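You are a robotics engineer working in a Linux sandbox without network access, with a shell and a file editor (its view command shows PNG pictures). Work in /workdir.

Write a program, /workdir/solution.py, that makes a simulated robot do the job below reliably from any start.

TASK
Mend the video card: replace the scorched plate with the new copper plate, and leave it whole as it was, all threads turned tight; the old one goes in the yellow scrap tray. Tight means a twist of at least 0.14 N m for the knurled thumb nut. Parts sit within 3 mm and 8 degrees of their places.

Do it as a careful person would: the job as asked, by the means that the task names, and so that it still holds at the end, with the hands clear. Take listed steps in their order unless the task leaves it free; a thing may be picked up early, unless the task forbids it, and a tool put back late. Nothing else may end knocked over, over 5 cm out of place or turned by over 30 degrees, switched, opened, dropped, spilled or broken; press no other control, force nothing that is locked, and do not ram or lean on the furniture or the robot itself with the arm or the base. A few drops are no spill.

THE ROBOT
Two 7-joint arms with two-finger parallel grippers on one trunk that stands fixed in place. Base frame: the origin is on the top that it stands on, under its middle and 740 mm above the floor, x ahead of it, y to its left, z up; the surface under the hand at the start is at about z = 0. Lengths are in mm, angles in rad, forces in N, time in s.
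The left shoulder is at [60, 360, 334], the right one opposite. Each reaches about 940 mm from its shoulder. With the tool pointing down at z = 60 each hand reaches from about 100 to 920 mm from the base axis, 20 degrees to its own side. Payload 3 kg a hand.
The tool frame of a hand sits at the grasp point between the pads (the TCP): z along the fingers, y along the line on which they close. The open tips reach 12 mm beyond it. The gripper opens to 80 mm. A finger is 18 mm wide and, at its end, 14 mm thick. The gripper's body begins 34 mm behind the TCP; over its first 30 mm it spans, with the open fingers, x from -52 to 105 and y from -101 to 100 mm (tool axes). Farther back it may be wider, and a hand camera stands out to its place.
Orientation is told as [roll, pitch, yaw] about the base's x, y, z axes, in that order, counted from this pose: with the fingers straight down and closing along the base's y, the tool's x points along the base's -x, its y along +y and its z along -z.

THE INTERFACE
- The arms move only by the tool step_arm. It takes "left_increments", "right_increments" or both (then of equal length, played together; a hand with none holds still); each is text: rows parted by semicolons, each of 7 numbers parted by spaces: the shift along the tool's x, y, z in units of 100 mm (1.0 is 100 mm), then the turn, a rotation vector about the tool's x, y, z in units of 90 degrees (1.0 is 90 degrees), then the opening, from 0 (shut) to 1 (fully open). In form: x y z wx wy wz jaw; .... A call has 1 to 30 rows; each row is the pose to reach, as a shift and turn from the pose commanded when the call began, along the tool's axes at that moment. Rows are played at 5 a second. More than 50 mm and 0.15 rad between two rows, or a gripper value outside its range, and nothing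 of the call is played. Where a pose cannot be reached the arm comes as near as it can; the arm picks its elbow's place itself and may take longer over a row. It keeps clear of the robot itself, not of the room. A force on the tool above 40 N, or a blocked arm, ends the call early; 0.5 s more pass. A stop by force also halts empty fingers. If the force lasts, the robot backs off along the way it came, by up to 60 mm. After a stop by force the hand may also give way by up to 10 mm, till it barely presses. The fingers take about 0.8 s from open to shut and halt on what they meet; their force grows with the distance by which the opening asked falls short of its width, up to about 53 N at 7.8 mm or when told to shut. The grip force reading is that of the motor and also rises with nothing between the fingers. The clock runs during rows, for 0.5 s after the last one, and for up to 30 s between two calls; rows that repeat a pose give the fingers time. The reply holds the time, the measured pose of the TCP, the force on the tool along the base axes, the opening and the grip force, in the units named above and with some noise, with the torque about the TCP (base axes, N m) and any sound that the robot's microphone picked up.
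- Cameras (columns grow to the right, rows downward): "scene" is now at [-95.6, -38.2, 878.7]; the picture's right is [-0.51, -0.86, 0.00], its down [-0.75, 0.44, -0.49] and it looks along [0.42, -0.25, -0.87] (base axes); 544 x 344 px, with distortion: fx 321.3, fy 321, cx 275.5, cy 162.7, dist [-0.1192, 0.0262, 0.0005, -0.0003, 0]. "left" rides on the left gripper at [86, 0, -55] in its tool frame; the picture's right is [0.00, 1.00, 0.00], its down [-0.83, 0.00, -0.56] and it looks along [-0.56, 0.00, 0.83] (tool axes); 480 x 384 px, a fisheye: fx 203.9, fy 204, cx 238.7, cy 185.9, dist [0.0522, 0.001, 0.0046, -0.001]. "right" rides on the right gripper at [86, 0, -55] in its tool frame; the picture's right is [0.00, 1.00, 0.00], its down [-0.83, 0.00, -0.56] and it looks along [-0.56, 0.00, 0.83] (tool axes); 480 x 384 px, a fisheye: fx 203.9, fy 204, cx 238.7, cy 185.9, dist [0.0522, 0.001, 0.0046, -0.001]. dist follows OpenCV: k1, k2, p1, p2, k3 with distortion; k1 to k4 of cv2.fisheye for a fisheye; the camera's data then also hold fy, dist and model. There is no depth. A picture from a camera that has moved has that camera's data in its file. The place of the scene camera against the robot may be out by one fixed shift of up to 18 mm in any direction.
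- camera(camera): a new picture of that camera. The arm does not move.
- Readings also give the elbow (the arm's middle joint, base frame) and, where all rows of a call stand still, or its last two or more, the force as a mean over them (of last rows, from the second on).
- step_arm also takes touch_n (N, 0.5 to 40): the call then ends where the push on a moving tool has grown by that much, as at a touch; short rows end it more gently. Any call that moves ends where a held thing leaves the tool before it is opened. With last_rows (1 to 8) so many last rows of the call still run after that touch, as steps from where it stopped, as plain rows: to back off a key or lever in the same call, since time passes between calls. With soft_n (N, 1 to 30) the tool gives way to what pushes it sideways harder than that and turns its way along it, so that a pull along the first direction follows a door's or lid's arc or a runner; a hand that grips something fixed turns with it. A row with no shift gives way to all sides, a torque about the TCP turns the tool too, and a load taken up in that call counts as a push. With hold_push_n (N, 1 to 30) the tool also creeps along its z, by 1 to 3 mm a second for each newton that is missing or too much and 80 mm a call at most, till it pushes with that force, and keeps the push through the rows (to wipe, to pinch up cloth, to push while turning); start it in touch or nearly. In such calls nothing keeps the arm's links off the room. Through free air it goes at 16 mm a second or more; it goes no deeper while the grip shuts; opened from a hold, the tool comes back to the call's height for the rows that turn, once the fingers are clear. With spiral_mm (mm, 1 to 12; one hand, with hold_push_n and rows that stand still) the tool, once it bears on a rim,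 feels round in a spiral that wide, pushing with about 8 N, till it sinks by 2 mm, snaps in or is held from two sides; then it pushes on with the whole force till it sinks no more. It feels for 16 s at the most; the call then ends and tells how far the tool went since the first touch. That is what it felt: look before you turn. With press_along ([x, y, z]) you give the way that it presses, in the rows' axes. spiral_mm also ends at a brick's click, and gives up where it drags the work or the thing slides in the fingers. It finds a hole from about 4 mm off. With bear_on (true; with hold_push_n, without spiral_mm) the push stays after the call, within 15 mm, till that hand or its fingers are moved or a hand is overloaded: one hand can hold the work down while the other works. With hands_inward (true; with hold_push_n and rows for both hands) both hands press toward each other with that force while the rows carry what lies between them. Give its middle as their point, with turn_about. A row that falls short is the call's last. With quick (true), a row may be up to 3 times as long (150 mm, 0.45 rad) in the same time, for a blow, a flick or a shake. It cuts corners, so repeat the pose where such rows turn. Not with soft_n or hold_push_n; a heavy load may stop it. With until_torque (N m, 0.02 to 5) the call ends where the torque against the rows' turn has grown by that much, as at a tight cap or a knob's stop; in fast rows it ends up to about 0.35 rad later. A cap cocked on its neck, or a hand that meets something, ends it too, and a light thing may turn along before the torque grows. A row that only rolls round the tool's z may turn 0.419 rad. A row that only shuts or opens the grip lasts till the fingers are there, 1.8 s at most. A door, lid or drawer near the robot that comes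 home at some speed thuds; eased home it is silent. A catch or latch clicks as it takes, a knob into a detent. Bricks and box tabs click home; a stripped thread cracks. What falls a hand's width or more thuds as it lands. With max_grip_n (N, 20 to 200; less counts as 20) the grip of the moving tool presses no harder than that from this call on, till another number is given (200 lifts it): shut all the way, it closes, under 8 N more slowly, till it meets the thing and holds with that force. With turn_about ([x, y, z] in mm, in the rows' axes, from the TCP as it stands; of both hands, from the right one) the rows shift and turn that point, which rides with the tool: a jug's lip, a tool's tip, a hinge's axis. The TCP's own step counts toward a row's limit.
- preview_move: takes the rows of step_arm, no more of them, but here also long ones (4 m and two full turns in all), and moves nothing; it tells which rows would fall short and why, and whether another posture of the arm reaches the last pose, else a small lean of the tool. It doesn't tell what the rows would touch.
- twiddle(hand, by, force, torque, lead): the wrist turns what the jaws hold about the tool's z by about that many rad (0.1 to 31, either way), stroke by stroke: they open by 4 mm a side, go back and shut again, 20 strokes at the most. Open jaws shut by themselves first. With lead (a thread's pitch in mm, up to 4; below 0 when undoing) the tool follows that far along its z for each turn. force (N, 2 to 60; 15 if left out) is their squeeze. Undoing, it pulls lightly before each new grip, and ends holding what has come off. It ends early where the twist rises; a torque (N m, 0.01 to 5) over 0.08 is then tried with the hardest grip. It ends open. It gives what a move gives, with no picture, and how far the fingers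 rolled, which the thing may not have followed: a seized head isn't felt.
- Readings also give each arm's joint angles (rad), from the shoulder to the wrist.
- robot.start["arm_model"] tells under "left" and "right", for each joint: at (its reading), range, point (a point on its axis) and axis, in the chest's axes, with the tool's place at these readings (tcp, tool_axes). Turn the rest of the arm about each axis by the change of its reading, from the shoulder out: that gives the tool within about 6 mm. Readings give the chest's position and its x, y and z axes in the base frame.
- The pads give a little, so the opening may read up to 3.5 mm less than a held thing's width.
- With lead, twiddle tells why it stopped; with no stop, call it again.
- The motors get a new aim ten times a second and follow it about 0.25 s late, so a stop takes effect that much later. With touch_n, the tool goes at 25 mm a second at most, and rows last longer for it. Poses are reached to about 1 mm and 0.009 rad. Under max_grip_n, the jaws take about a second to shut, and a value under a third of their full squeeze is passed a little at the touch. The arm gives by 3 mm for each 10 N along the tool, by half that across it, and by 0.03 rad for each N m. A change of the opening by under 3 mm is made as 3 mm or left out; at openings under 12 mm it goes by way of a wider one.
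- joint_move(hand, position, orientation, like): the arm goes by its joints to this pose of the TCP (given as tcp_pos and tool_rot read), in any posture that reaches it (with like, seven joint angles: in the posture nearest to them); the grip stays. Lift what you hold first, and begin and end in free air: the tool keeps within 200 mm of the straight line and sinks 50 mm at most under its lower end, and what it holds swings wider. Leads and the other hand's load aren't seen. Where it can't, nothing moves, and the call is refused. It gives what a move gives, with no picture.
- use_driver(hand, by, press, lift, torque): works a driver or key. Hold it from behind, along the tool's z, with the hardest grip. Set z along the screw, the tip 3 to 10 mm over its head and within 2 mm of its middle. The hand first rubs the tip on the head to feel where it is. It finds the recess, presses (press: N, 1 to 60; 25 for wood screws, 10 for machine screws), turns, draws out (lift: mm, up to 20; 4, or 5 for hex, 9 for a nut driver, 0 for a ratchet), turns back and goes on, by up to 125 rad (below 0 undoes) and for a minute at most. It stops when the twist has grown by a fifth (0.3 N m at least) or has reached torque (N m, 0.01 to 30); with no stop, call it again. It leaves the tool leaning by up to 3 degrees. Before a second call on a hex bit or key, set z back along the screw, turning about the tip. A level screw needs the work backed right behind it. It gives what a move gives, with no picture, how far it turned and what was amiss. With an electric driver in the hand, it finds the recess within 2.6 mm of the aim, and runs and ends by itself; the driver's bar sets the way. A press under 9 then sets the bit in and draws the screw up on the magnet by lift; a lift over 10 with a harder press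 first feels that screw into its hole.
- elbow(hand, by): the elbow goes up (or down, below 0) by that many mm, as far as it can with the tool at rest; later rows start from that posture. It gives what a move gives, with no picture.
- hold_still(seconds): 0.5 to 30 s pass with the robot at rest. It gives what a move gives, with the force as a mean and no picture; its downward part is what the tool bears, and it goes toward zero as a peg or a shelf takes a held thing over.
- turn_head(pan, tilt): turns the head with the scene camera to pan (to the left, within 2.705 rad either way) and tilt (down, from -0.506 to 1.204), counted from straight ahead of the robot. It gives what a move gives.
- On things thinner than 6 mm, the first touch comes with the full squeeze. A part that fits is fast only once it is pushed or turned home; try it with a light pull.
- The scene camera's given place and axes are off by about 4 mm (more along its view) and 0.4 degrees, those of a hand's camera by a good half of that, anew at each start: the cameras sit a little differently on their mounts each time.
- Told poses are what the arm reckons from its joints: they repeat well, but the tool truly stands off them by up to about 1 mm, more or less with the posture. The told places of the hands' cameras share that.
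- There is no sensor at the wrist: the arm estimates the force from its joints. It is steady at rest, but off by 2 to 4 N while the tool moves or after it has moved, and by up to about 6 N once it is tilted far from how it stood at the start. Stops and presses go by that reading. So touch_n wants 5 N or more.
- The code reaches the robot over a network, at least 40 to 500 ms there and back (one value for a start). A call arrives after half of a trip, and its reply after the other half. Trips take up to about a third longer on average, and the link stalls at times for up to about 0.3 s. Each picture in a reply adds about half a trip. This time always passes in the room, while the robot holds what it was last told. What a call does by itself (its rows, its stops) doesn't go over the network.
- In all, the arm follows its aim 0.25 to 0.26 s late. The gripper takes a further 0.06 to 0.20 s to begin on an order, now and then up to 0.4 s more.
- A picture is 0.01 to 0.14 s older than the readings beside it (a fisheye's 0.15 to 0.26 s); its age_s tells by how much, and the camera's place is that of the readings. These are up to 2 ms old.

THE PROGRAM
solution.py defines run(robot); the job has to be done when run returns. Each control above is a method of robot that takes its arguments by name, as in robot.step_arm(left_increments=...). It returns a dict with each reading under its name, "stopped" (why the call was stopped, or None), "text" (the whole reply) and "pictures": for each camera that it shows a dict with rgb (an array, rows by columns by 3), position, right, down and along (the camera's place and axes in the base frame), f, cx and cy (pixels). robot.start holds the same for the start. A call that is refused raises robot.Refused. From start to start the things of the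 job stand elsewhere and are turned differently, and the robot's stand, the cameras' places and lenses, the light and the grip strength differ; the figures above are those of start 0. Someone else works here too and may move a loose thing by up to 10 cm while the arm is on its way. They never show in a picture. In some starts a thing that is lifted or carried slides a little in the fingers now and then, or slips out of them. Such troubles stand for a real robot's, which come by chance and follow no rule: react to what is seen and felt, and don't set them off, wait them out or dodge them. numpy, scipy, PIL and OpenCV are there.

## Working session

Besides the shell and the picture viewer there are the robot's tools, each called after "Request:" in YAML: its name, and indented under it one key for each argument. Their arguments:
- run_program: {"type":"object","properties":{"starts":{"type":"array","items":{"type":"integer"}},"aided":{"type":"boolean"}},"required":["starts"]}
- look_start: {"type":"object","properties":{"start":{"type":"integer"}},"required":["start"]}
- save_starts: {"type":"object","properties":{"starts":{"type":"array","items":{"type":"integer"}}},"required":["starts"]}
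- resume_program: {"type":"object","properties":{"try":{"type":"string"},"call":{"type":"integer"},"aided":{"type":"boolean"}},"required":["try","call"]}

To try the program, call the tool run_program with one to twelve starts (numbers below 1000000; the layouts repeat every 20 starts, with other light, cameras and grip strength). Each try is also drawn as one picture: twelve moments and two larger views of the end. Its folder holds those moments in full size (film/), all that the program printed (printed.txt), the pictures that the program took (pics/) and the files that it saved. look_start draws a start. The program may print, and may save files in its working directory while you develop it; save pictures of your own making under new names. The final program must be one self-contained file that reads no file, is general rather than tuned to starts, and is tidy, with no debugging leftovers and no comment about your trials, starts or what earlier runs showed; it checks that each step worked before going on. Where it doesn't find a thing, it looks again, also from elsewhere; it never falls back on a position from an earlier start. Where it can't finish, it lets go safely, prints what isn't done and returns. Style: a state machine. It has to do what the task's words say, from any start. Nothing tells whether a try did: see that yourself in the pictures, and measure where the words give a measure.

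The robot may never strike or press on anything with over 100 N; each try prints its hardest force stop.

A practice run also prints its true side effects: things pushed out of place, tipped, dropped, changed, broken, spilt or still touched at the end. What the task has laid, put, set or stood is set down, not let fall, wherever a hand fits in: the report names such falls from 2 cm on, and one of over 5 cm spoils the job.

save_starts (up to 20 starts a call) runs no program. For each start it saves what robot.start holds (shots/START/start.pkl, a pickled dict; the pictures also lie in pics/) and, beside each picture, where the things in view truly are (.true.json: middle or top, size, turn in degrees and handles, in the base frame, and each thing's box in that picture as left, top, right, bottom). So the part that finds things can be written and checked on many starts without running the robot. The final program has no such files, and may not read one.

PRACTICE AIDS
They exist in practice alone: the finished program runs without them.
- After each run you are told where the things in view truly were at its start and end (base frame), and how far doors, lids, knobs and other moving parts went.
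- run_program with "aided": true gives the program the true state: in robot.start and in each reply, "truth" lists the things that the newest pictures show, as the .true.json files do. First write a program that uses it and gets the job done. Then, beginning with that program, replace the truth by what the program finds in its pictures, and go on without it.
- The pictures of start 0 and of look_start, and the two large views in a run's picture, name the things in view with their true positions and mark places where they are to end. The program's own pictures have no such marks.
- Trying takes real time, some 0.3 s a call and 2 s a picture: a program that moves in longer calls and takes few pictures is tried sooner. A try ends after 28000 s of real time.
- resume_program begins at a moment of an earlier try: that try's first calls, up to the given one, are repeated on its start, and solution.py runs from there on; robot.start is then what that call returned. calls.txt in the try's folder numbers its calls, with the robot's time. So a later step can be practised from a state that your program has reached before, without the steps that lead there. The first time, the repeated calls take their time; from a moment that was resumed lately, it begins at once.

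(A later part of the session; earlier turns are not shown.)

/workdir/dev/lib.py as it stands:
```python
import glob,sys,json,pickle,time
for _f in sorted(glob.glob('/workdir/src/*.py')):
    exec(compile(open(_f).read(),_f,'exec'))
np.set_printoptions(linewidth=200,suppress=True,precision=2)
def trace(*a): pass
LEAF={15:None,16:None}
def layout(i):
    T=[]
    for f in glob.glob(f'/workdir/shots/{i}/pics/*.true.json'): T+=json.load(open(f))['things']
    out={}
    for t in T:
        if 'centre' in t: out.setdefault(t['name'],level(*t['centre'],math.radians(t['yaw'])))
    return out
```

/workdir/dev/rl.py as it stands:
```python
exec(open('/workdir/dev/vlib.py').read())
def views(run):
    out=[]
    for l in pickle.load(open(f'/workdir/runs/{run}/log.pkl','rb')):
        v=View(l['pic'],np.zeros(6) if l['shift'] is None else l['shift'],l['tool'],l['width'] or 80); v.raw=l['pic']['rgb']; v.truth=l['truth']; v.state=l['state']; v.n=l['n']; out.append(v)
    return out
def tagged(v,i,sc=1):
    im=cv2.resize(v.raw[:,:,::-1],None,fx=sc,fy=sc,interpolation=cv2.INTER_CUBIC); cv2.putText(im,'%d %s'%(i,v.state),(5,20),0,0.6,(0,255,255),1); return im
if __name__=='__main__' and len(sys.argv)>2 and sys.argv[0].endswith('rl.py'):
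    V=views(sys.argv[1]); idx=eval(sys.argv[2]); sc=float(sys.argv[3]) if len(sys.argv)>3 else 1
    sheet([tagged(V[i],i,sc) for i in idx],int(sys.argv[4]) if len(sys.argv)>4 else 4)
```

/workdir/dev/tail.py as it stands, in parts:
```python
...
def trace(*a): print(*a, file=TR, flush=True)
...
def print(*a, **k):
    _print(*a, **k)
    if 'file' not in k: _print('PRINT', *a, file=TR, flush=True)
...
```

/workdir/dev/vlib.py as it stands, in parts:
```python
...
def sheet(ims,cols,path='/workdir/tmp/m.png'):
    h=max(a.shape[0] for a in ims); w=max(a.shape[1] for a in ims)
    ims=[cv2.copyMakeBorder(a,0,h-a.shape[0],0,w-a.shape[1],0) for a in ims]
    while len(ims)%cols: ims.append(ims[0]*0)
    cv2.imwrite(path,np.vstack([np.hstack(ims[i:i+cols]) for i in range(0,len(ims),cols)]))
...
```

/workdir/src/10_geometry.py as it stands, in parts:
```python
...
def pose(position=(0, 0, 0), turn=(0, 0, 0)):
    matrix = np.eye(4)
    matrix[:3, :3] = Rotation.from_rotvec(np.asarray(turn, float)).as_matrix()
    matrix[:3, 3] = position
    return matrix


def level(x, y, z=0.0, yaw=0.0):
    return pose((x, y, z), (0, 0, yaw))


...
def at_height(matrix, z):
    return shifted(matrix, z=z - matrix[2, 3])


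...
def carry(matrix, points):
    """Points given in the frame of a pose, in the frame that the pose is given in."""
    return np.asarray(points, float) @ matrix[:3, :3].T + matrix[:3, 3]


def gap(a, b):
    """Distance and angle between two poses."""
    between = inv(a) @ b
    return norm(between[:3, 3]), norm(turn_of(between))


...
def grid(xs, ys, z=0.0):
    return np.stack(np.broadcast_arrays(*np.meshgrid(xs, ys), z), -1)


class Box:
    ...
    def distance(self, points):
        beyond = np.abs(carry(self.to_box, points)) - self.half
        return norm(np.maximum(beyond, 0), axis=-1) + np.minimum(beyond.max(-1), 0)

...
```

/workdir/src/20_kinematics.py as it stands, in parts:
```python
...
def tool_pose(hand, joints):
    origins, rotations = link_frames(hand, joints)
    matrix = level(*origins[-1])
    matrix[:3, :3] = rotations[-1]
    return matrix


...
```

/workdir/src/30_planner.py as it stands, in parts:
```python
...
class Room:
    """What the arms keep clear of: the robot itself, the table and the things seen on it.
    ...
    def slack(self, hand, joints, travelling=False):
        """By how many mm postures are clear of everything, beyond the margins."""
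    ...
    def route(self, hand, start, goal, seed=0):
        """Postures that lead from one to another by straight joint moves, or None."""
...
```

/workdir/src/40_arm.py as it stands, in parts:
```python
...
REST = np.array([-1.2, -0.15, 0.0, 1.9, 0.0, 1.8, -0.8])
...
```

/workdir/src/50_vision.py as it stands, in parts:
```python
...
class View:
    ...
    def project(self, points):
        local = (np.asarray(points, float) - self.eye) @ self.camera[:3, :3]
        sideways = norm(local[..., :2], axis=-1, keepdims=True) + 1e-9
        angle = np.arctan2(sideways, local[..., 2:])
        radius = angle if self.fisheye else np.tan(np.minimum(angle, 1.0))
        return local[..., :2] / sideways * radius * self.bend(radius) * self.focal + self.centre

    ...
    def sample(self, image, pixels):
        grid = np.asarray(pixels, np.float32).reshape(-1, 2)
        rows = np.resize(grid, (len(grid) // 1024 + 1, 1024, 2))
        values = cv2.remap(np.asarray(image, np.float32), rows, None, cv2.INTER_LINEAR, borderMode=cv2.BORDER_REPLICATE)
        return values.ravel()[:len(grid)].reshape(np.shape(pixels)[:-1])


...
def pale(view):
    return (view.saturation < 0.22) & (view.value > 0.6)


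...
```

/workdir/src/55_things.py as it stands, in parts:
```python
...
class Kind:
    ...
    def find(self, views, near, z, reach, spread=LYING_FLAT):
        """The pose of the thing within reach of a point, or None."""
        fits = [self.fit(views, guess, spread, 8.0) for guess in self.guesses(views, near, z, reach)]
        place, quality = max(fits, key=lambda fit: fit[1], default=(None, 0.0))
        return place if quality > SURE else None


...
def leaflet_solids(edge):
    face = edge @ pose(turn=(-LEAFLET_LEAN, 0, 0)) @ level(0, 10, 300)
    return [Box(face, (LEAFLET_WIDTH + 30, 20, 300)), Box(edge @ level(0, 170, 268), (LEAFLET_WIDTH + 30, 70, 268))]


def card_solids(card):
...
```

View /workdir/tmp/m.png

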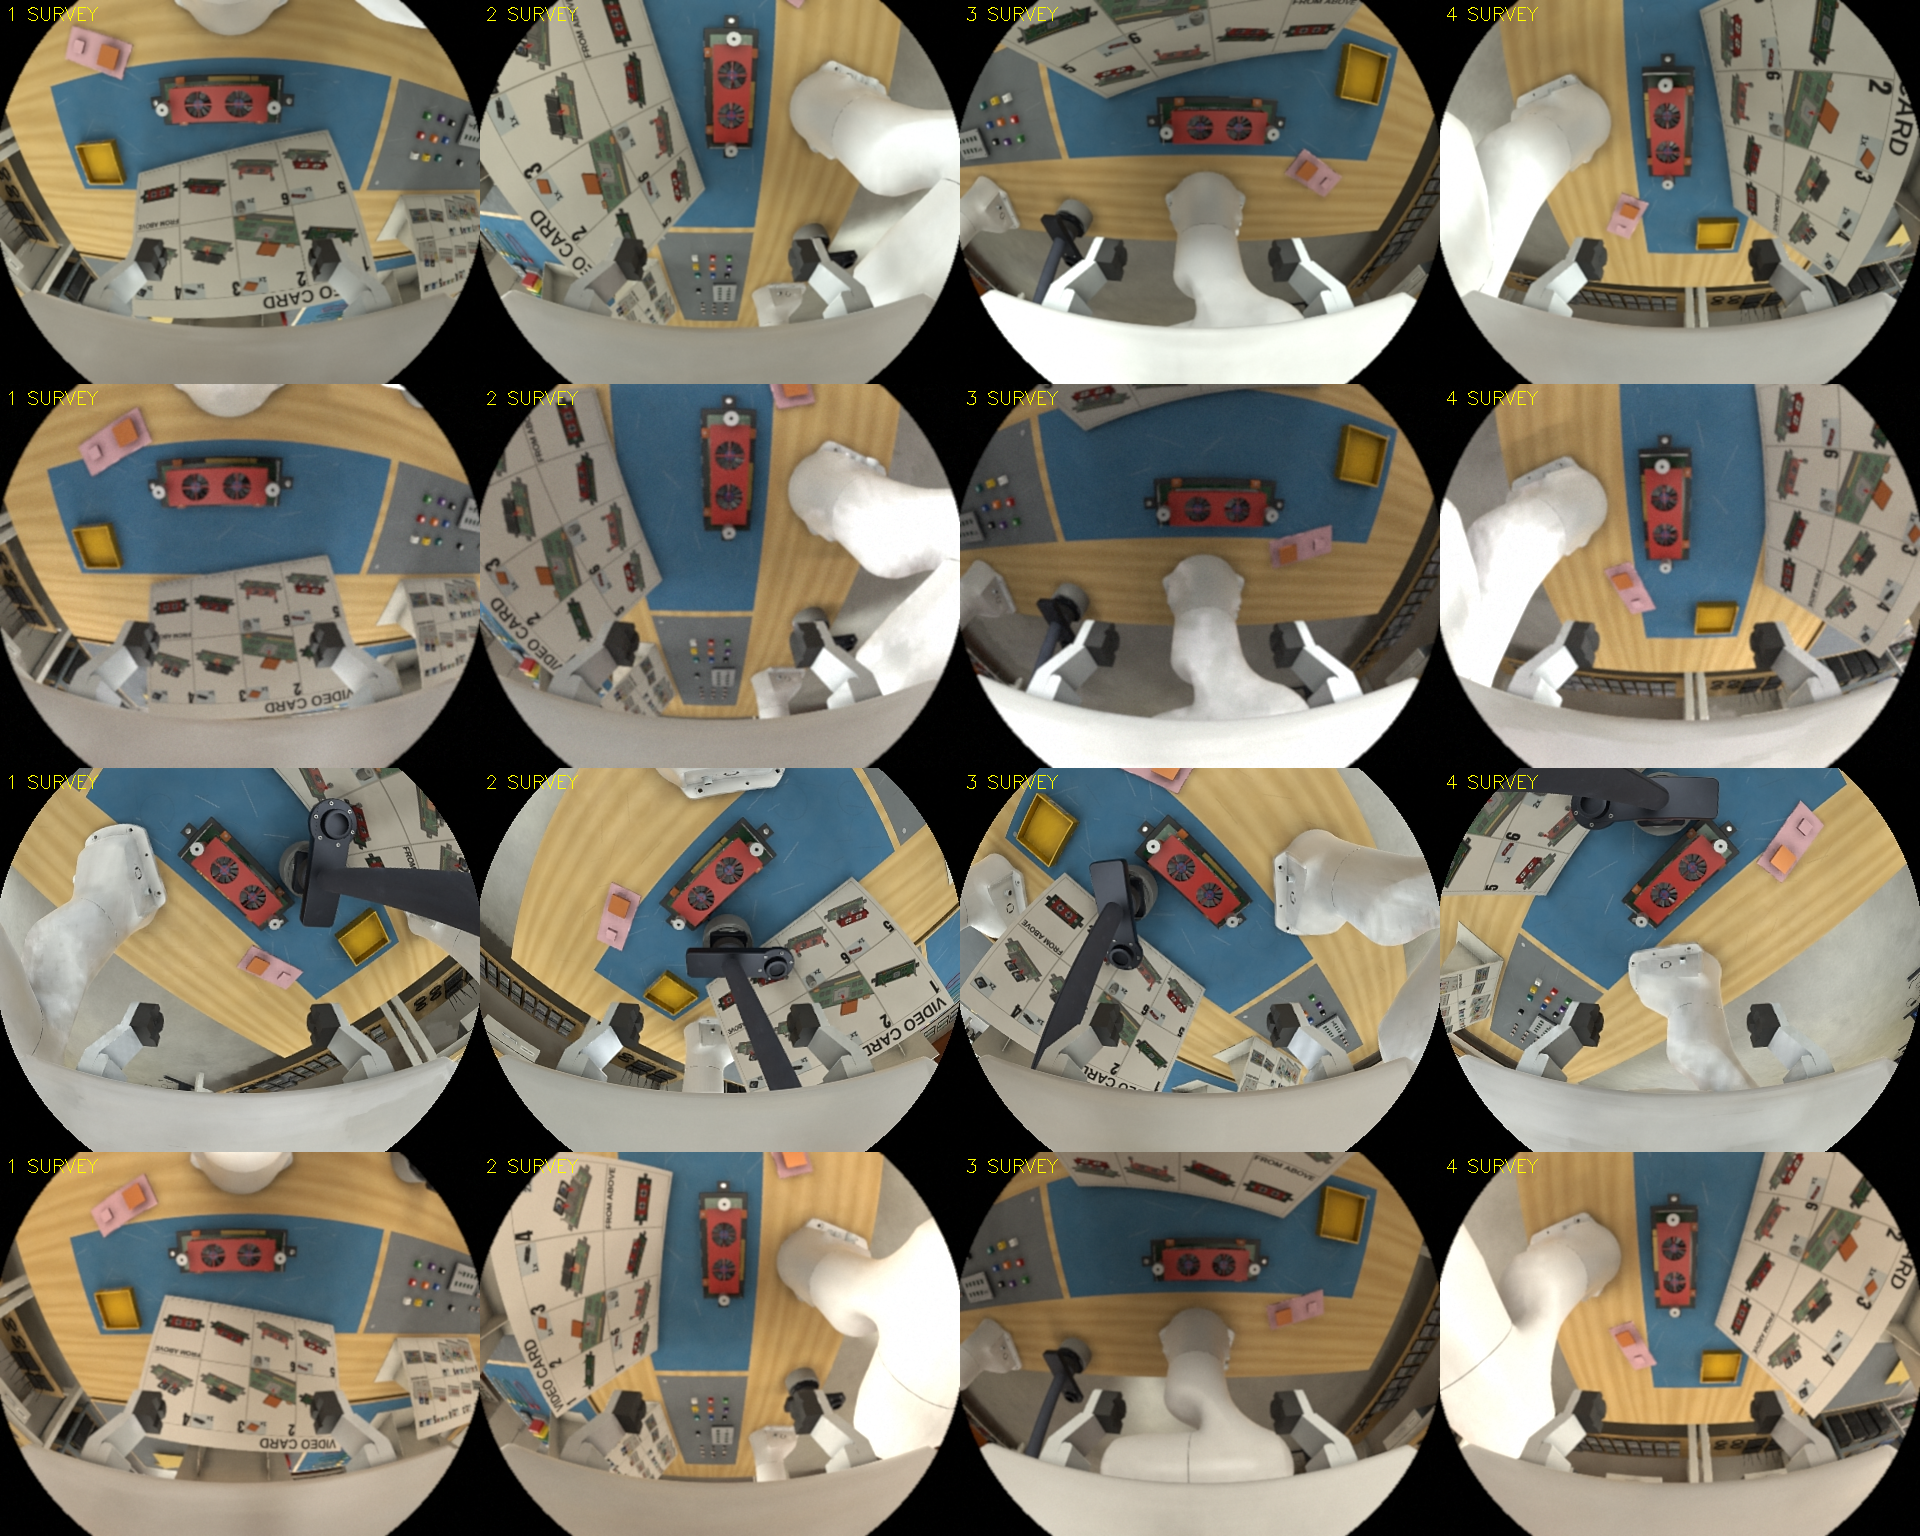

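```bash
cd /workdir && grep -v "  fit\|plans\|rows3" runs/013_start18/trace.txt | cut -c1-330 | sed -n 14,60p; python3 - <<'E'
exec(open('/workdir/dev/rl.py').read())
ims=[]
for s in (13,17,11):
    V=views(f'013_start{s}')
    for v in V[1:5]:
        ims.append(np.dstack([np.clip(v.saturation*500,0,255),np.clip(v.value*128,0,255),pale(v)*255]).astype(np.uint8))
    L=layout(s)['video card leaflet']; e=at_height(L@level(0,-96.5),0)
    P=carry(e@pose(turn=(-0.47,0,0)),grid(np.linspace(-200,200,30),[0],0)+[0,0,8])
    print(s,[(round(float(np.median(v.sample(v.saturation,v.project(P)))),2),round(float(np.median(v.sample(v.value,v.project(P)))),2)) for v in V[:5]])
sheet(ims,4)
E
```

```text
   #21 picture 4 
  leaflet [ 461.86 -319.16    0.      0.      0.    -76.91]
  ease right -4.3 0.2s
  ease left -19.2 0.1s
   #22 t28 l joint_move  [214.4, -36.7, 446.1] [-0.3, 0.281, -2.044] F [1.5, 0.9, -1.3] Mz 0.04 w 80.2 [1.176, -0.15, 0.023, 1.901, 0.002, 1.798, -0.803] 
   #23 t29 r joint_move  [261.5, -292.3, 369.9] [-0.014, 0.328, -1.651] F [1.9, 3.6, -1.5] Mz -0.06 w 80.2 [-0.506, -1.342, 0.325, 2.859, 0.623, 1.728, 1.264] 
   #24 t32 r joint_move  [409.4, -515.1, 202.8] [0.176, 0.021, -1.133] F [1.6, 0.5, 1.1] Mz 0.16 w 80.2 [-1.258, -0.449, 0.874, 2.77, 0.782, 0.726, 0.105] 
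   #25 t34 r joint_move  [420.4, -669.6, 173.7] [0.213, -0.55, -0.73] F [1.5, 1.6, -0.2] Mz -0.14 w 80.2 [-2.145, 0.382, 1.536, 2.697, 0.901, -0.22, -0.991] 
   #26 t36 r joint_move  [384.7, -517.5, 124.8] [0.213, -0.218, -1.153] F [1.5, 1.8, 0.5] Mz 0.04 w 80.2 [-1.655, 0.278, 1.461, 2.702, 1.852, -0.328, -1.026] 
   #27 t38 r joint_move  [296.6, -347.8, 117.1] [0.003, 0.0, -1.565] F [2.9, 1.0, 0.2] Mz -0.06 w 80.2 [-1.22, 0.182, 1.417, 2.721, 2.691, -0.426, -0.967] 
   #30 picture 5 
   #31 t47 r joint_move  [372.1, -330.6, 197.8] [0.093, 0.527, -2.304] F [1.8, 4.6, 0.0] Mz -0.13 w 80.2 [-1.963, 0.726, 2.171, 2.845, 2.105, -0.41, 0.284] 
   #32 t49 r joint_move  [432.2, -279.6, 166.9] [0.019, 0.633, -2.337] F [0.8, 1.9, 4.9] Mz -0.03 w 80.2 [-1.674, 0.449, 1.915, 2.712, 2.105, -0.082, 0.372] stops so far: 1, the hardest at 53 N | stopped (right hand): the force on the tool passed its limit at 53 N (the readings are from after the stop); the commanded pose is now
   #33 t51 r joint_move  [369.8, -218.3, 236.0] [-0.211, 0.622, -2.74] F [1.7, 1.9, 0.2] Mz 0.25 w 80.2 [-2.025, 0.536, 2.532, 2.761, 2.531, -0.229, 0.564] stops so far: 1, the hardest at 53 N
   #34 t54 r joint_move  [489.2, -205.5, 529.7] [-2.358, 1.073, 1.953] F [1.9, 2.9, -0.2] Mz 0.5 w 80.2 [-1.99, 0.986, 2.248, 2.618, 1.843, 0.667, 0.962] stops so far: 1, the hardest at 53 N
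   #35 t56 r joint_move  [423.1, -206.8, 388.9] [0.419, 1.168, -1.143] F [1.5, 3.8, -1.4] Mz 0.53 w 80.2 [-1.997, 1.096, 2.086, 2.761, 0.384, 0.712, 1.415] stops so far: 1, the hardest at 53 N
   #36 t59 r joint_move  [363.0, -364.9, 186.3] [-0.002, -0.002, -1.265] F [1.5, 2.7, 1.5] Mz 0.04 w 80.2 [-2.218, 0.942, 2.002, 2.922, -1.014, 1.047, 1.957] stops so far: 1, the hardest at 53 N
   #39 picture 6 
   #40 t64 r joint_move  [451.4, -473.2, 597.4] [0.79, -0.281, -1.525] F [0.6, 1.1, 2.0] Mz 0.08 w 80.2 [-2.393, 1.161, 2.585, 2.391, -0.995, 1.122, 1.827] stops so far: 1, the hardest at 53 N
   #41 t66 r joint_move  [504.3, -616.4, 326.6] [0.19, -0.803, -0.757] F [0.2, 0.9, 1.8] Mz 0.16 w 80.2 [-2.468, 0.806, 1.874, 2.552, -1.74, 0.51, 1.349] stops so far: 1, the hardest at 53 N
   #42 t69 r joint_move  [261.6, -611.4, 122.0] [-0.175, -0.457, 0.19] F [0.2, 1.7, 0.7] Mz 0.01 w 80.2 [-2.592, 0.391, 1.176, 2.728, -2.365, -0.152, 0.757] stops so far: 1, the hardest at 53 N
   #43 t76 r joint_move  [292.6, -327.6, 117.5] [-0.002, -0.002, 0.007] F [1.3, 2.7, 0.5] Mz 0.04 w 80.2 [-1.721, -0.169, 1.724, 2.723, -2.726, -0.424, -3.524] stops so far: 1, the hardest at 53 N
   #46 picture 7 
   #47 t85 r joint_move  [296.2, -308.1, 116.9] [-0.002, -0.002, 1.579] F [0.6, 0.8, 0.5] Mz -0.08 w 80.2 [-1.662, -0.229, 1.707, 2.717, -2.595, -0.449, 1.112] stops so far: 1, the hardest at 53 N
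   #50 picture 8 
   #51 t90 r joint_move  [269.1, -121.9, 190.4] [-0.66, -0.332, 2.808] F [2.0, 3.0, -1.2] Mz 0.18 w 80.2 [-1.283, 0.503, 1.48, 2.766, -2.388, -0.328, -0.105] stops so far: 1, the hardest at 53 N
   #52 t92 r joint_move  [157.0, -10.8, 274.8] [-1.339, 0.128, -2.693] F [3.0, 1.2, -0.7] Mz 0.42 w 80.2 [-0.876, 1.3, 1.396, 2.704, -2.737, -0.194, -0.625] stops so far: 1, the hardest at 53 N
   #53 t94 r joint_move  [407.3, -171.3, 318.6] [-1.194, -0.246, 2.663] F [0.8, 4.7, -0.9] Mz 0.28 w 80.2 [-1.637, 0.974, 1.574, 2.655, -2.299, -0.274, -0.379] stops so far: 1, the hardest at 53 N
   #54 t97 r joint_move  [480.6, -422.8, 367.2] [-0.988, -0.588, 1.662] F [0.1, 2.6, 0.0] Mz 0.24 w 80.2 [-2.405, 0.677, 1.859, 2.557, -2.166, -0.354, 0.265] stops so far: 1, the hardest at 53 N
   #55 t99 r joint_move  [396.1, -454.9, 299.0] [-0.309, -0.18, 1.386] F [1.0, 1.4, 0.1] Mz 0.12 w 80.2 [-2.498, 1.304, 2.11, 2.845, -1.011, 1.107, -0.962] stops so far: 1, the hardest at 53 N
   #56 t101 r joint_move  [357.1, -345.5, 187.1] [-0.004, 0.0, 1.879] F [0.8, 0.7, -0.1] Mz 0.06 w 80.2 [-2.203, 0.927, 2.042, 2.944, -0.988, 1.025, -1.145] stops so far: 1, the hardest at 53 N
   #59 picture 9 
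   #60 t104 r joint_move  [409.0, -346.5, 285.9] [-0.108, -0.007, 1.815] F [1.3, 2.1, 0.4] Mz -0.11 w 80.2 [-2.094, 1.087, 2.168, 2.749, -0.901, 1.23, -1.087] stops so far: 1, the hardest at 53 N
   #61 t107 r joint_move  [670.2, -326.3, 595.6] [-1.477, -0.023, 2.019] F [1.8, 2.4, 0.9] Mz 0.33 w 80.2 [-1.578, 0.937, 1.819, 2.004, -1.82, 0.04, -0.625] stops so far: 1, the hardest at 53 N
   #62 t109 r joint_move  [319.7, -69.6, 231.0] [-0.642, 0.33, -2.929] F [1.8, 3.3, -0.8] Mz 0.27 w 80.2 [-1.471, 0.286, 1.815, 2.737, -1.869, -0.351, -1.213] stops so far: 1, the hardest at 53 N
   #63 t111 r joint_move  [251.2, -278.3, 117.3] [-0.005, 0.0, -3.131] F [3.0, 1.5, -1.4] Mz -0.1 w 80.2 [-1.189, -0.332, 1.333, 2.871, -2.361, -0.476, -0.602] stops so far: 1, the hardest at 53 N
   #66 picture 10 
  calibrated [ 245.93 -328.88   52.      0.     -0.    -90.1 ] [-0.26  1.55 -5.08 -5.92  2.79  6.36]
   #67 t114 r rows4  [251.8, -278.1, 169.4] [-0.005, 0.0, -3.131] F [0.9, 1.8, 0.2] Mz -0.22 w 80.2  stops so far: 1, the hardest at 53 N
PRINT The card is mended.
13 [(0.47, 0.68), (0.11, 0.88), (0.11, 0.87), (0.09, 0.83), (0.11, 0.84)]
17 [(0.25, 0.52), (0.22, 0.98), (0.19, 0.88), (0.1, 0.66), (0.19, 0.88)]
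11 [(0.48, 0.59), (0.12, 0.87), (0.1, 0.64), (0.2, 0.6), (0.11, 0.85)]
```

```bash
cd /workdir && sed -n 28,36p runs/013_start18/calls.txt | cut -c1-400; cat > dev/t5.py <<'E'
exec(open('/workdir/dev/vlib.py').read())
room=Room(); room.joints={'left':np.array([1.176,-0.15,0.023,1.901,0.002,1.798,-0.803]),'right':REST}
card=level(245.9,-329,0,-math.pi/2); room.work=card[:2,3]; room.low.update(card_solids(card))
room.tall=leaflet_solids(level(461.86,-319.16,0,math.radians(-76.91))@level(0,-96.5))
a=np.array([-1.22,0.182,1.417,2.721,2.691,-0.426,-0.967]); b=np.array([-1.963,0.726,2.171,2.845,2.105,-0.41,0.284]); c=np.array([-1.674,0.449,1.915,2.712,2.105,-0.082,0.372]); g=np.array([-2.218,0.942,2.002,2.922,-1.014,1.047,1.957])
for q in (a,b,c,g):
    t=tool_pose('right',q); print(t[:3,3],room.slack('right',q,True),[s.distance(t[:3,3]) for s in room.tall])
r=room.route('right',a,g,0)
for q in r: print(q,tool_pose('right',q)[:3,3],room.slack('right',q,True))
E
python3 dev/t5.py
```

```text
28 38.4 s preview_move
29 39.6 s step_arm
30 39.7 s camera
31 46.6 s joint_move
32 48.6 s joint_move
33 51.4 s joint_move
34 53.5 s joint_move
35 56.2 s joint_move
36 58.9 s joint_move
[ 296.95 -347.89  117.12] 21.999999999999993 [np.float64(116.01416374724315), np.float64(205.63060384976632)]
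[ 371.98 -330.17  197.67] 25.199999999999996 [np.float64(83.76110813278996), np.float64(128.53961567178362)]
[ 431.93 -279.64  166.81] -47.47972255229698 [np.float64(7.520277447703023), np.float64(58.70087384623605)]
[ 362.95 -364.3   186.35] 11.24959411371475 [np.float64(93.37045298814417), np.float64(145.0654816391708)]Traceback (most recent call last):
  File "/workdir/dev/t5.py", line 9, in <module>
    for q in r: print(q,tool_pose('right',q)[:3,3],room.slack('right',q,True))
             ^
TypeError: 'NoneType' object is not iterable
```

```bash
cd /workdir && cat > dev/t6.py <<'E'
exec(open('/workdir/dev/vlib.py').read())
import re
rows=[]
for d in sorted(glob.glob('runs/013_*')):
    T={int(l.split()[0]):float(l.split()[1]) for l in open(d+'/calls.txt') if l.split()[0].isdigit()}
    prev=None
    for l in open(d+'/trace.txt'):
        m=re.match(r'\s+#(\d+) t\d+ (\w) joint_move.*\[([^\]]*)\]',l[:l.find('stops') if 'stops' in l else None])
        if 'REFUSED' in l: print(d,l[:150])
        if not m: continue
        n=int(m[1]); q=np.array(eval(m[3]))
        if prev and prev[0]==n-1 and prev[1]==m[2]: rows.append((d[-7:],n,T[n]-T[n-1],np.abs(q-prev[2]),gap(tool_pose('right',q),tool_pose('right',prev[2]))))
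        prev=(n,m[2],q)
A=np.array([[r[2],r[3].max(),r[4][0],r[4][1]] for r in rows])
for r in sorted(rows,key=lambda r:r[3].max())[::2]: print(r[0],r[1],'%.1f'%r[2],r[3],'%.0f %.2f'%r[4])
E
python3 dev/t6.py
```

```text
runs/013_start15    #3 joint_move REFUSED it found no way there; nothing moved

runs/013_start15    #4 joint_move REFUSED it found no way there; nothing moved

runs/013_start16    #4 joint_move REFUSED it found no way there; nothing moved

runs/013_start19    #42 joint_move REFUSED it found no way there; nothing moved

runs/013_start19    #44 joint_move REFUSED it found no way there; nothing moved

runs/013_start19    #46 joint_move REFUSED it found no way there; nothing moved

runs/013_start19    #49 joint_move REFUSED it found no way there; nothing moved

runs/013_start19    #51 joint_move REFUSED it found no way there; nothing moved

runs/013_start19    #53 joint_move REFUSED it found no way there; nothing moved

runs/013_start19    #55 joint_move REFUSED it found no way there; nothing moved

runs/013_start19    #57 joint_move REFUSED it found no way there; nothing moved

runs/013_start19    #58 joint_move REFUSED it found no way there; nothing moved

runs/013_start19    #59 joint_move REFUSED it found no way there; nothing moved

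runs/013_start19    #61 joint_move REFUSED it found no way there; nothing moved

runs/013_start19    #62 joint_move REFUSED it found no way there; nothing moved

runs/013_start19    #64 joint_move REFUSED it found no way there; nothing moved

runs/013_start19    #66 joint_move REFUSED it found no way there; nothing moved
Traceback (most recent call last):
  File "/workdir/dev/t6.py", line 12, in <module>
    if prev and prev[0]==n-1 and prev[1]==m[2]: rows.append((d[-7:],n,T[n]-T[n-1],np.abs(q-prev[2]),gap(tool_pose('right',q),tool_pose('right',prev[2]))))
                                                                      ~^^^
KeyError: 68
```

```bash
cd /workdir && grep -v "  fit\|rows3" runs/013_start19/trace.txt | cut -c1-200 | sed -n 28,75p; tail -32 runs/013_start19/calls.txt | tr '\n' ';'; head -12 runs/013_start15/trace.txt | cut -c1-200; sed -i "s/^    prev=None/    prev=None; skip=0/; s/        if 'REFUSED' in l: print(d,l\[:150\])/        if 'REFUSED' in l: skip+=1; prev=None/; s/n=int(m\[1\]);/n=int(m[1])-skip;/" dev/t6.py; python3 dev/t6.py
```

```text
   #28 t44 l joint_move  [213.7, -36.4, 446.5] [-0.3, 0.279, -2.04] F [1.0, -0.9, -1.9] Mz -0.05 w 80.1 [1.211, -0.152, -0.009, 1.902, 0.0, 1.798, -0.798] 
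  plans 2 0.0s [ 1.24 -0.12 -0.08  2.92 -0.03  0.34 -3.53] slack 15.3
   #29 t48 r joint_move  [-15.3, -287.3, 515.7] [0.414, 0.057, -1.834] F [0.3, 0.6, 0.6] Mz -0.1 w 80.1 [2.34, -1.136, 0.152, 2.4, -0.129, 2.211, -2.115] 
   #30 t51 r joint_move  [261.5, -553.7, 516.6] [0.557, -0.604, -3.056] F [2.0, 0.2, -1.3] Mz -0.14 w 80.1 [0.983, -1.094, -0.565, 2.29, -0.988, 2.548, -3.149] 
   #31 t53 r joint_move  [220.3, -452.8, 343.2] [0.918, -0.438, 2.63] F [-0.8, -0.9, -1.0] Mz 0.06 w 80.1 [0.468, -0.763, -0.293, 2.766, -0.593, 2.049, -2.506] 
   #32 t55 r joint_move  [165.8, -249.7, 139.1] [-0.012, -0.92, -2.028] F [-1.2, -1.3, 1.2] Mz 0.2 w 80.1 [0.981, -0.138, -0.033, 2.889, -0.127, 1.307, -3.206] 
   #33 t56 r joint_move  [148.9, -160.1, 151.4] [-0.296, -0.6, -1.859] F [-0.6, -2.8, 0.6] Mz -0.03 w 80.1 [1.108, -0.23, -0.079, 2.852, 0.147, 1.169, -3.396] 
   #34 t58 r joint_move  [194.1, -49.1, 117.3] [-0.002, 0.002, -1.574] F [0.1, -1.0, -0.3] Mz 0.03 w 80.1 [1.162, -0.124, 0.002, 2.92, 0.005, 0.344, -3.55] 
   #37 picture 5 
  plans 1 0.1s [ 0.17 -1.41  1.26  2.98  1.24  1.46  1.59] slack 2.9
  plans 2 0.0s [ 1.41 -0.11 -0.11  2.91 -0.04  0.35 -1.81] slack 17.8
   #38 t65 r joint_move  [149.0, -30.0, 116.9] [0.002, 0.0, 3.14] F [1.1, -1.4, 1.3] Mz 0.0 w 80.1 [1.333, -0.113, -0.028, 2.908, -0.009, 0.349, -1.826] 
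   #41 picture 6 
  plans 5 0.1s [ 1.25 -0.2   0.01  2.72  0.    0.62 -0.61] slack 6.2
   #42 joint_move REFUSED it found no way there; nothing moved
   #43 t69 r joint_move  [180.9, -77.1, 116.0] [0.192, 0.03, 2.271] F [-2.1, 0.3, 0.6] Mz 0.07 w 80.1 [1.183, -0.145, -0.033, 2.892, 0.096, 0.581, -1.201] 
   #44 joint_move REFUSED it found no way there; nothing moved
   #45 t70 r joint_move  [140.9, -79.2, 133.5] [0.203, 0.213, 2.442] F [-0.4, -1.8, -0.9] Mz 0.02 w 80.1 [1.223, -0.209, 0.113, 2.875, -0.106, 0.754, -1.002] 
   #46 joint_move REFUSED it found no way there; nothing moved
   #47 t72 r joint_move  [175.6, -104.1, 143.1] [0.218, 0.428, 2.557] F [-3.2, 0.0, 1.1] Mz 0.17 w 80.1 [0.614, -0.295, 0.75, 2.871, -0.162, 0.852, -1.072] 
   #48 t74 r joint_move  [207.5, -161.3, 125.5] [0.48, 0.677, 2.763] F [-3.1, 1.0, 1.6] Mz 0.18 w 80.1 [-0.009, -0.353, 1.395, 2.864, -0.248, 0.958, -1.119] 
   #49 joint_move REFUSED it found no way there; nothing moved
   #50 t76 r joint_move  [166.5, -120.2, 124.3] [0.384, 0.318, 2.325] F [0.2, -2.7, -0.9] Mz 0.01 w 80.1 [0.166, -0.283, 1.122, 2.826, 0.195, 0.946, -1.21] 
   #51 joint_move REFUSED it found no way there; nothing moved
   #52 t78 r joint_move  [192.4, -45.1, 141.9] [0.138, 0.251, 1.986] F [-1.3, -1.6, 1.2] Mz 0.06 w 80.1 [0.08, -0.243, 1.176, 2.717, 0.206, 0.812, -0.92] 
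   #53 joint_move REFUSED it found no way there; nothing moved
   #54 t80 r joint_move  [123.7, -20.8, 127.3] [0.282, -0.005, 1.504] F [1.3, 0.2, 2.4] Mz 0.08 w 80.1 [0.67, -0.148, 0.696, 2.824, 0.716, 0.592, -0.778] 
   #55 joint_move REFUSED it found no way there; nothing moved
   #56 t81 r joint_move  [126.9, -33.5, 138.9] [0.281, -0.03, 1.672] F [-0.7, 0.2, -1.6] Mz -0.07 w 80.1 [0.988, -0.194, 0.339, 2.855, 0.597, 0.63, -0.873] 
   #57 joint_move REFUSED it found no way there; nothing moved
   #58 joint_move REFUSED it found no way there; nothing moved
   #59 joint_move REFUSED it found no way there; nothing moved
   #60 t84 r joint_move  [123.4, -71.7, 146.5] [0.255, 0.321, 1.508] F [0.0, 0.3, 1.0] Mz -0.04 w 80.1 [1.115, -0.19, 0.166, 2.798, 0.26, 0.918, -0.393] 
   #61 joint_move REFUSED it found no way there; nothing moved
   #62 joint_move REFUSED it found no way there; nothing moved
   #63 t85 r joint_move  [108.7, -77.8, 136.7] [0.368, 0.276, 1.614] F [2.0, -1.3, 1.1] Mz -0.07 w 80.1 [1.208, -0.171, 0.072, 2.824, 0.349, 0.901, -0.56] 
   #64 joint_move REFUSED it found no way there; nothing moved
   #65 t87 r joint_move  [127.3, -75.2, 119.5] [0.305, 0.182, 1.906] F [-1.0, -0.9, 1.5] Mz 0.29 w 80.1 [1.115, -0.133, 0.175, 2.841, 0.243, 0.77, -0.796] 
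   #66 joint_move REFUSED it found no way there; nothing moved
  plans 2 0.0s [-0.16 -0.18  1.47  2.79  0.46  0.41 -0.69] slack 18.1
   #67 t89 r joint_move  [162.9, -34.1, 126.0] [0.126, 0.082, 1.726] F [-2.7, -2.0, 0.7] Mz 0.0 w 80.1 [0.497, -0.154, 0.799, 2.813, 0.342, 0.592, -0.738] 
   #68 t91 r joint_move  [194.2, -9.5, 117.6] [-0.003, 0.002, 1.571] F [-1.1, -0.5, -0.2] Mz 0.01 w 80.1 [-0.133, -0.164, 1.433, 2.791, 0.412, 0.405, -0.654] 
   #71 picture 7 
  plans 2 0.0s [-0.36 -0.51  1.62  2.73  0.98  0.63  0.39] slack 28.6
   #72 t95 r joint_move  [239.1, -30.1, 117.1] [-0.002, -0.003, 0.0] F [-0.3, -0.3, 1.7] Mz 0.09 w 80.1 [-0.358, -0.487, 1.618, 2.733, 0.951, 0.606, 0.414] 
   #75 picture 8 
  calibrated [195.11 -28.65  52.    -0.    -0.   -90.15] [-0.4  -0.93 -2.86 -3.62  3.78  4.11]
   #76 t98 r rows4  [239.2, -29.8, 131.5] [0.0, -0.006, 0.004] F [0.3, -1.5, -1.1] Mz -0.03 w 80.1  
31 53.0 s joint_move;32 54.9 s joint_move;33 56.1 s joint_move;34 58.1 s joint_move;35 58.4 s preview_move;36 59.7 s step_arm;37 59.9 s camera;38 64.8 s joint_move;39 65.0 s preview_move;40 66.3 s step_arm;41 66.4 s camera;42 68.7 s joint_move;43 70.1 s joint_move;44 72.3 s joint_move;45 74.3 s joint_move;46 76.0 s joint_move;47 77.5 s joint_move;48 79.6 s joint_move;49 81.4 s joint_move;50 83.8 s joint_move;51 85.3 s joint_move;52 86.8 s joint_move;53 88.9 s joint_move;54 90.8 s joint_move;55 91.0 s preview_move;56 92.3 s step_arm;57 92.5 s camera;58 94.9 s joint_move;59 95.1 s preview_move;60 96.4 s step_arm;61 96.5 s camera;62 97.5 s step_arm;== SURVEY 0 right t0
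   #1 picture 0 
   #2 t3 l joint_move  [213.8, -36.5, 446.2] [-0.298, 0.281, -2.042] F [0.5, 1.1, -1.1] Mz -0.02 w 80.0 [1.155, -0.152, 0.044, 1.902, 0.003, 1.798, -0.803] 
  plans 2 0.0s [ 1.26 -1.18  0.41  2.91  0.38  1.4   1.35] slack 17.0
   #3 joint_move REFUSED it found no way there; nothing moved
   #4 joint_move REFUSED it found no way there; nothing moved
   #5 t7 r joint_move  [262.8, -359.7, 540.4] [0.251, -0.003, -0.15] F [1.6, 0.3, -0.1] Mz 0.07 w 80.0 [0.284, -1.122, -0.23, 2.377, 0.03, 1.792, 0.332] 
   #6 t9 r joint_move  [136.0, -432.3, 614.0] [0.403, 0.337, -0.071] F [2.6, -0.5, 0.7] Mz 0.09 w 80.0 [0.588, -1.237, -0.45, 2.049, 0.129, 2.37, 0.679] 
   #7 t12 r joint_move  [22.6, -126.5, 325.2] [-0.003, -0.002, -0.002] F [-0.4, 0.8, 1.8] Mz 0.16 w 80.0 [1.237, -1.189, 0.426, 2.908, 0.396, 1.405, 1.337] 
   #9 t13 r rows3  [22.6, -126.5, 325.4] [-0.004, -0.002, 0.005] F [0.1, 1.0, 2.0] Mz 0.18 w 80.0  
   #10 picture 1 
  plans 2 0.0s [ 1.28 -1.18  0.4   2.91  0.37  1.39 -0.21] slack 16.8
start15 98 1.2 [0.15 0.13 0.08 0.17 0.04 0.13 0.13] 82 0.26
start13 30 1.1 [0.08 0.15 0.14 0.12 0.16 0.11 0.24] 132 0.30
start13 31 1.1 [0.09 0.01 0.13 0.16 0.26 0.15 0.27] 130 0.32
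start15 35 1.3 [0.08 0.01 0.14 0.27 0.07 0.2  0.05] 120 0.11
start11 123 1.2 [0.02 0.14 0.27 0.07 0.13 0.21 0.29] 47 0.41
_start0 49 1.6 [0.1  0.1  0.05 0.32 0.32 0.   0.04] 173 0.45
start18 56 1.4 [0.3  0.38 0.07 0.1  0.02 0.08 0.18] 161 0.63
start13 15 1.4 [0.31 0.34 0.41 0.21 0.21 0.16 0.14] 68 0.53
start19 9 1.5 [0.06 0.05 0.14 0.27 0.1  0.47 0.01] 117 0.30
start11 88 1.6 [0.26 0.05 0.49 0.38 0.09 0.33 0.47] 192 0.80
start11 15 1.6 [0.49 0.15 0.31 0.1  0.4  0.09 0.17] 40 0.57
start15 144 1.7 [0.36 0.45 0.01 0.5  0.02 0.26 0.31] 152 0.21
_start0 20 1.8 [0.14 0.01 0.03 0.18 0.08 0.07 0.57] 70 0.53
start15 4 1.7 [0.3  0.11 0.22 0.33 0.1  0.58 0.35] 164 0.38
start11 32 1.7 [0.43 0.6  0.13 0.48 0.13 0.09 0.44] 187 0.21
start18 33 2.8 [0.35 0.09 0.62 0.05 0.43 0.15 0.19] 112 0.33
start19 54 1.9 [0.63 0.01 0.63 0.02 0.07 0.19 0.08] 41 0.21
start19 31 1.8 [0.51 0.33 0.27 0.48 0.4  0.5  0.64] 205 0.54
start16 148 2.6 [0.66 0.59 0.13 0.2  0.06 0.22 0.28] 351 0.54
start19 7 2.7 [0.35 0.08 0.04 0.66 0.21 0.12 0.31] 266 0.49
_start5 4 2.2 [0.67 0.01 0.01 0.16 0.   0.35 0.47] 302 0.33
start15 27 2.0 [0.69 0.38 0.17 0.33 0.14 0.08 0.57] 433 1.51
start18 42 2.7 [0.12 0.42 0.7  0.18 0.63 0.66 0.59] 317 0.85
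start15 153 1.9 [0.26 0.1  0.61 0.2  0.08 0.7  0.52] 187 0.65
start16 120 1.8 [0.16 0.08 0.07 0.04 0.08 0.1  0.71] 50 0.55
start16 6 2.0 [0.01 0.05 0.04 0.73 0.13 0.39 0.13] 303 0.28
start15 10 1.9 [0.18 0.09 0.07 0.05 0.08 0.1  0.73] 51 0.56
start18 62 2.0 [0.11 0.65 0.   0.73 0.05 0.39 0.59] 567 1.46
start19 32 1.9 [0.51 0.62 0.26 0.12 0.47 0.74 0.7 ] 293 1.28
start16 16 1.8 [0.18 0.09 0.07 0.04 0.07 0.1  0.74] 47 0.57
start16 93 1.8 [0.17 0.09 0.07 0.04 0.08 0.09 0.75] 47 0.58
start16 98 1.8 [0.22 0.08 0.1  0.04 0.11 0.09 0.75] 51 0.54
start13 28 1.8 [0.53 0.16 0.01 0.09 0.57 0.75 0.76] 327 0.95
start16 11 1.9 [0.2  0.08 0.09 0.04 0.08 0.09 0.76] 46 0.58
start18 53 2.0 [0.76 0.33 0.18 0.05 0.44 0.08 0.25] 300 1.00
start19 24 2.0 [0.19 0.09 0.07 0.04 0.06 0.09 0.77] 44 0.60
start16 43 1.9 [0.22 0.09 0.1  0.04 0.08 0.09 0.77] 43 0.58
start11 66 1.9 [0.37 0.21 0.34 0.21 0.51 0.11 0.8 ] 88 0.52
start13 9 1.8 [0.34 0.21 0.35 0.21 0.52 0.1  0.81] 94 0.55
start16 28 2.4 [0.81 0.39 0.26 0.31 0.09 0.08 0.25] 522 1.48
start11 10 1.9 [0.33 0.21 0.35 0.21 0.52 0.11 0.81] 96 0.55
start19 34 2.0 [0.05 0.11 0.08 0.07 0.14 0.83 0.15] 125 0.76
start15 49 2.1 [0.25 0.04 0.13 0.03 0.15 0.06 0.83] 47 0.60
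start15 19 2.0 [0.01 0.02 0.1  0.02 0.25 0.01 0.84] 60 0.85
start16 152 3.0 [0.23 0.84 0.33 0.03 0.34 0.3  0.27] 654 1.00
start16 26 1.9 [0.04 0.18 0.05 0.55 0.18 0.64 0.86] 203 0.62
start16 151 3.0 [0.15 0.86 0.61 0.06 0.16 0.22 0.3 ] 720 0.91
start18 34 2.1 [0.03 0.45 0.28 0.14 0.69 0.9  0.4 ] 318 1.30
_start4 5 2.7 [0.91 0.23 0.04 0.14 0.01 0.29 0.76] 458 0.38
start16 66 2.1 [0.24 0.04 0.24 0.3  0.14 0.11 0.94] 207 1.34
start13 61 2.0 [0.33 0.21 0.21 0.05 0.96 0.48 0.33] 197 0.83
start15 5 3.1 [0.65 0.05 0.88 0.86 0.27 0.97 0.66] 435 0.54
_start0 27 2.4 [0.12 0.75 0.31 0.06 0.99 0.97 0.74] 241 0.79
start13 36 2.2 [0.52 0.08 0.49 0.07 1.02 0.05 1.07] 271 0.69
start15 103 2.4 [0.03 0.09 0.08 0.27 0.35 0.76 1.08] 172 1.29
start18 25 2.5 [0.89 0.83 0.66 0.07 0.12 0.95 1.1 ] 158 0.70
start18 24 2.4 [0.75 0.89 0.55 0.09 0.16 1.   1.16] 315 0.60
start13 26 2.4 [0.21 0.68 0.46 0.06 1.13 1.19 1.11] 301 0.91
start18 13 2.4 [0.03 0.1  0.14 0.37 0.31 0.1  1.21] 123 1.46
start15 108 2.7 [0.16 0.1  0.14 0.24 0.16 0.42 1.31] 100 1.44
start19 30 3.1 [1.36 0.04 0.72 0.11 0.86 0.34 1.03] 384 1.34
start16 115 2.7 [0.17 0.05 0.2  0.15 0.12 0.22 1.4 ] 130 1.18
start18 35 2.7 [0.01 0.11 0.16 0.14 1.46 0.04 0.45] 156 0.99
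start13 37 2.8 [0.07 0.41 0.23 0.35 1.49 1.37 0.74] 358 1.32
start15 113 3.0 [0.31 0.06 0.01 0.12 0.13 0.44 1.55] 127 1.43
start13 43 2.9 [0.78 0.53 0.73 0.29 0.82 0.15 1.57] 427 1.61
start13 48 3.2 [0.07 0.72 0.55 0.09 0.19 0.05 1.85] 264 2.44
start11 21 3.5 [0.81 0.02 0.7  0.3  0.39 0.09 1.98] 187 2.66
start13 53 3.7 [0.17 0.49 0.3  0.1  1.08 0.82 2.15] 139 3.00
start16 5 4.4 [2.22 0.19 0.32 0.66 0.35 0.89 1.65] 293 0.33
start16 110 4.1 [0.6  0.19 0.46 0.77 0.77 1.   2.38] 505 2.46
start16 36 5.8 [1.87 0.31 0.2  0.29 0.69 0.19 3.69] 251 0.39
```

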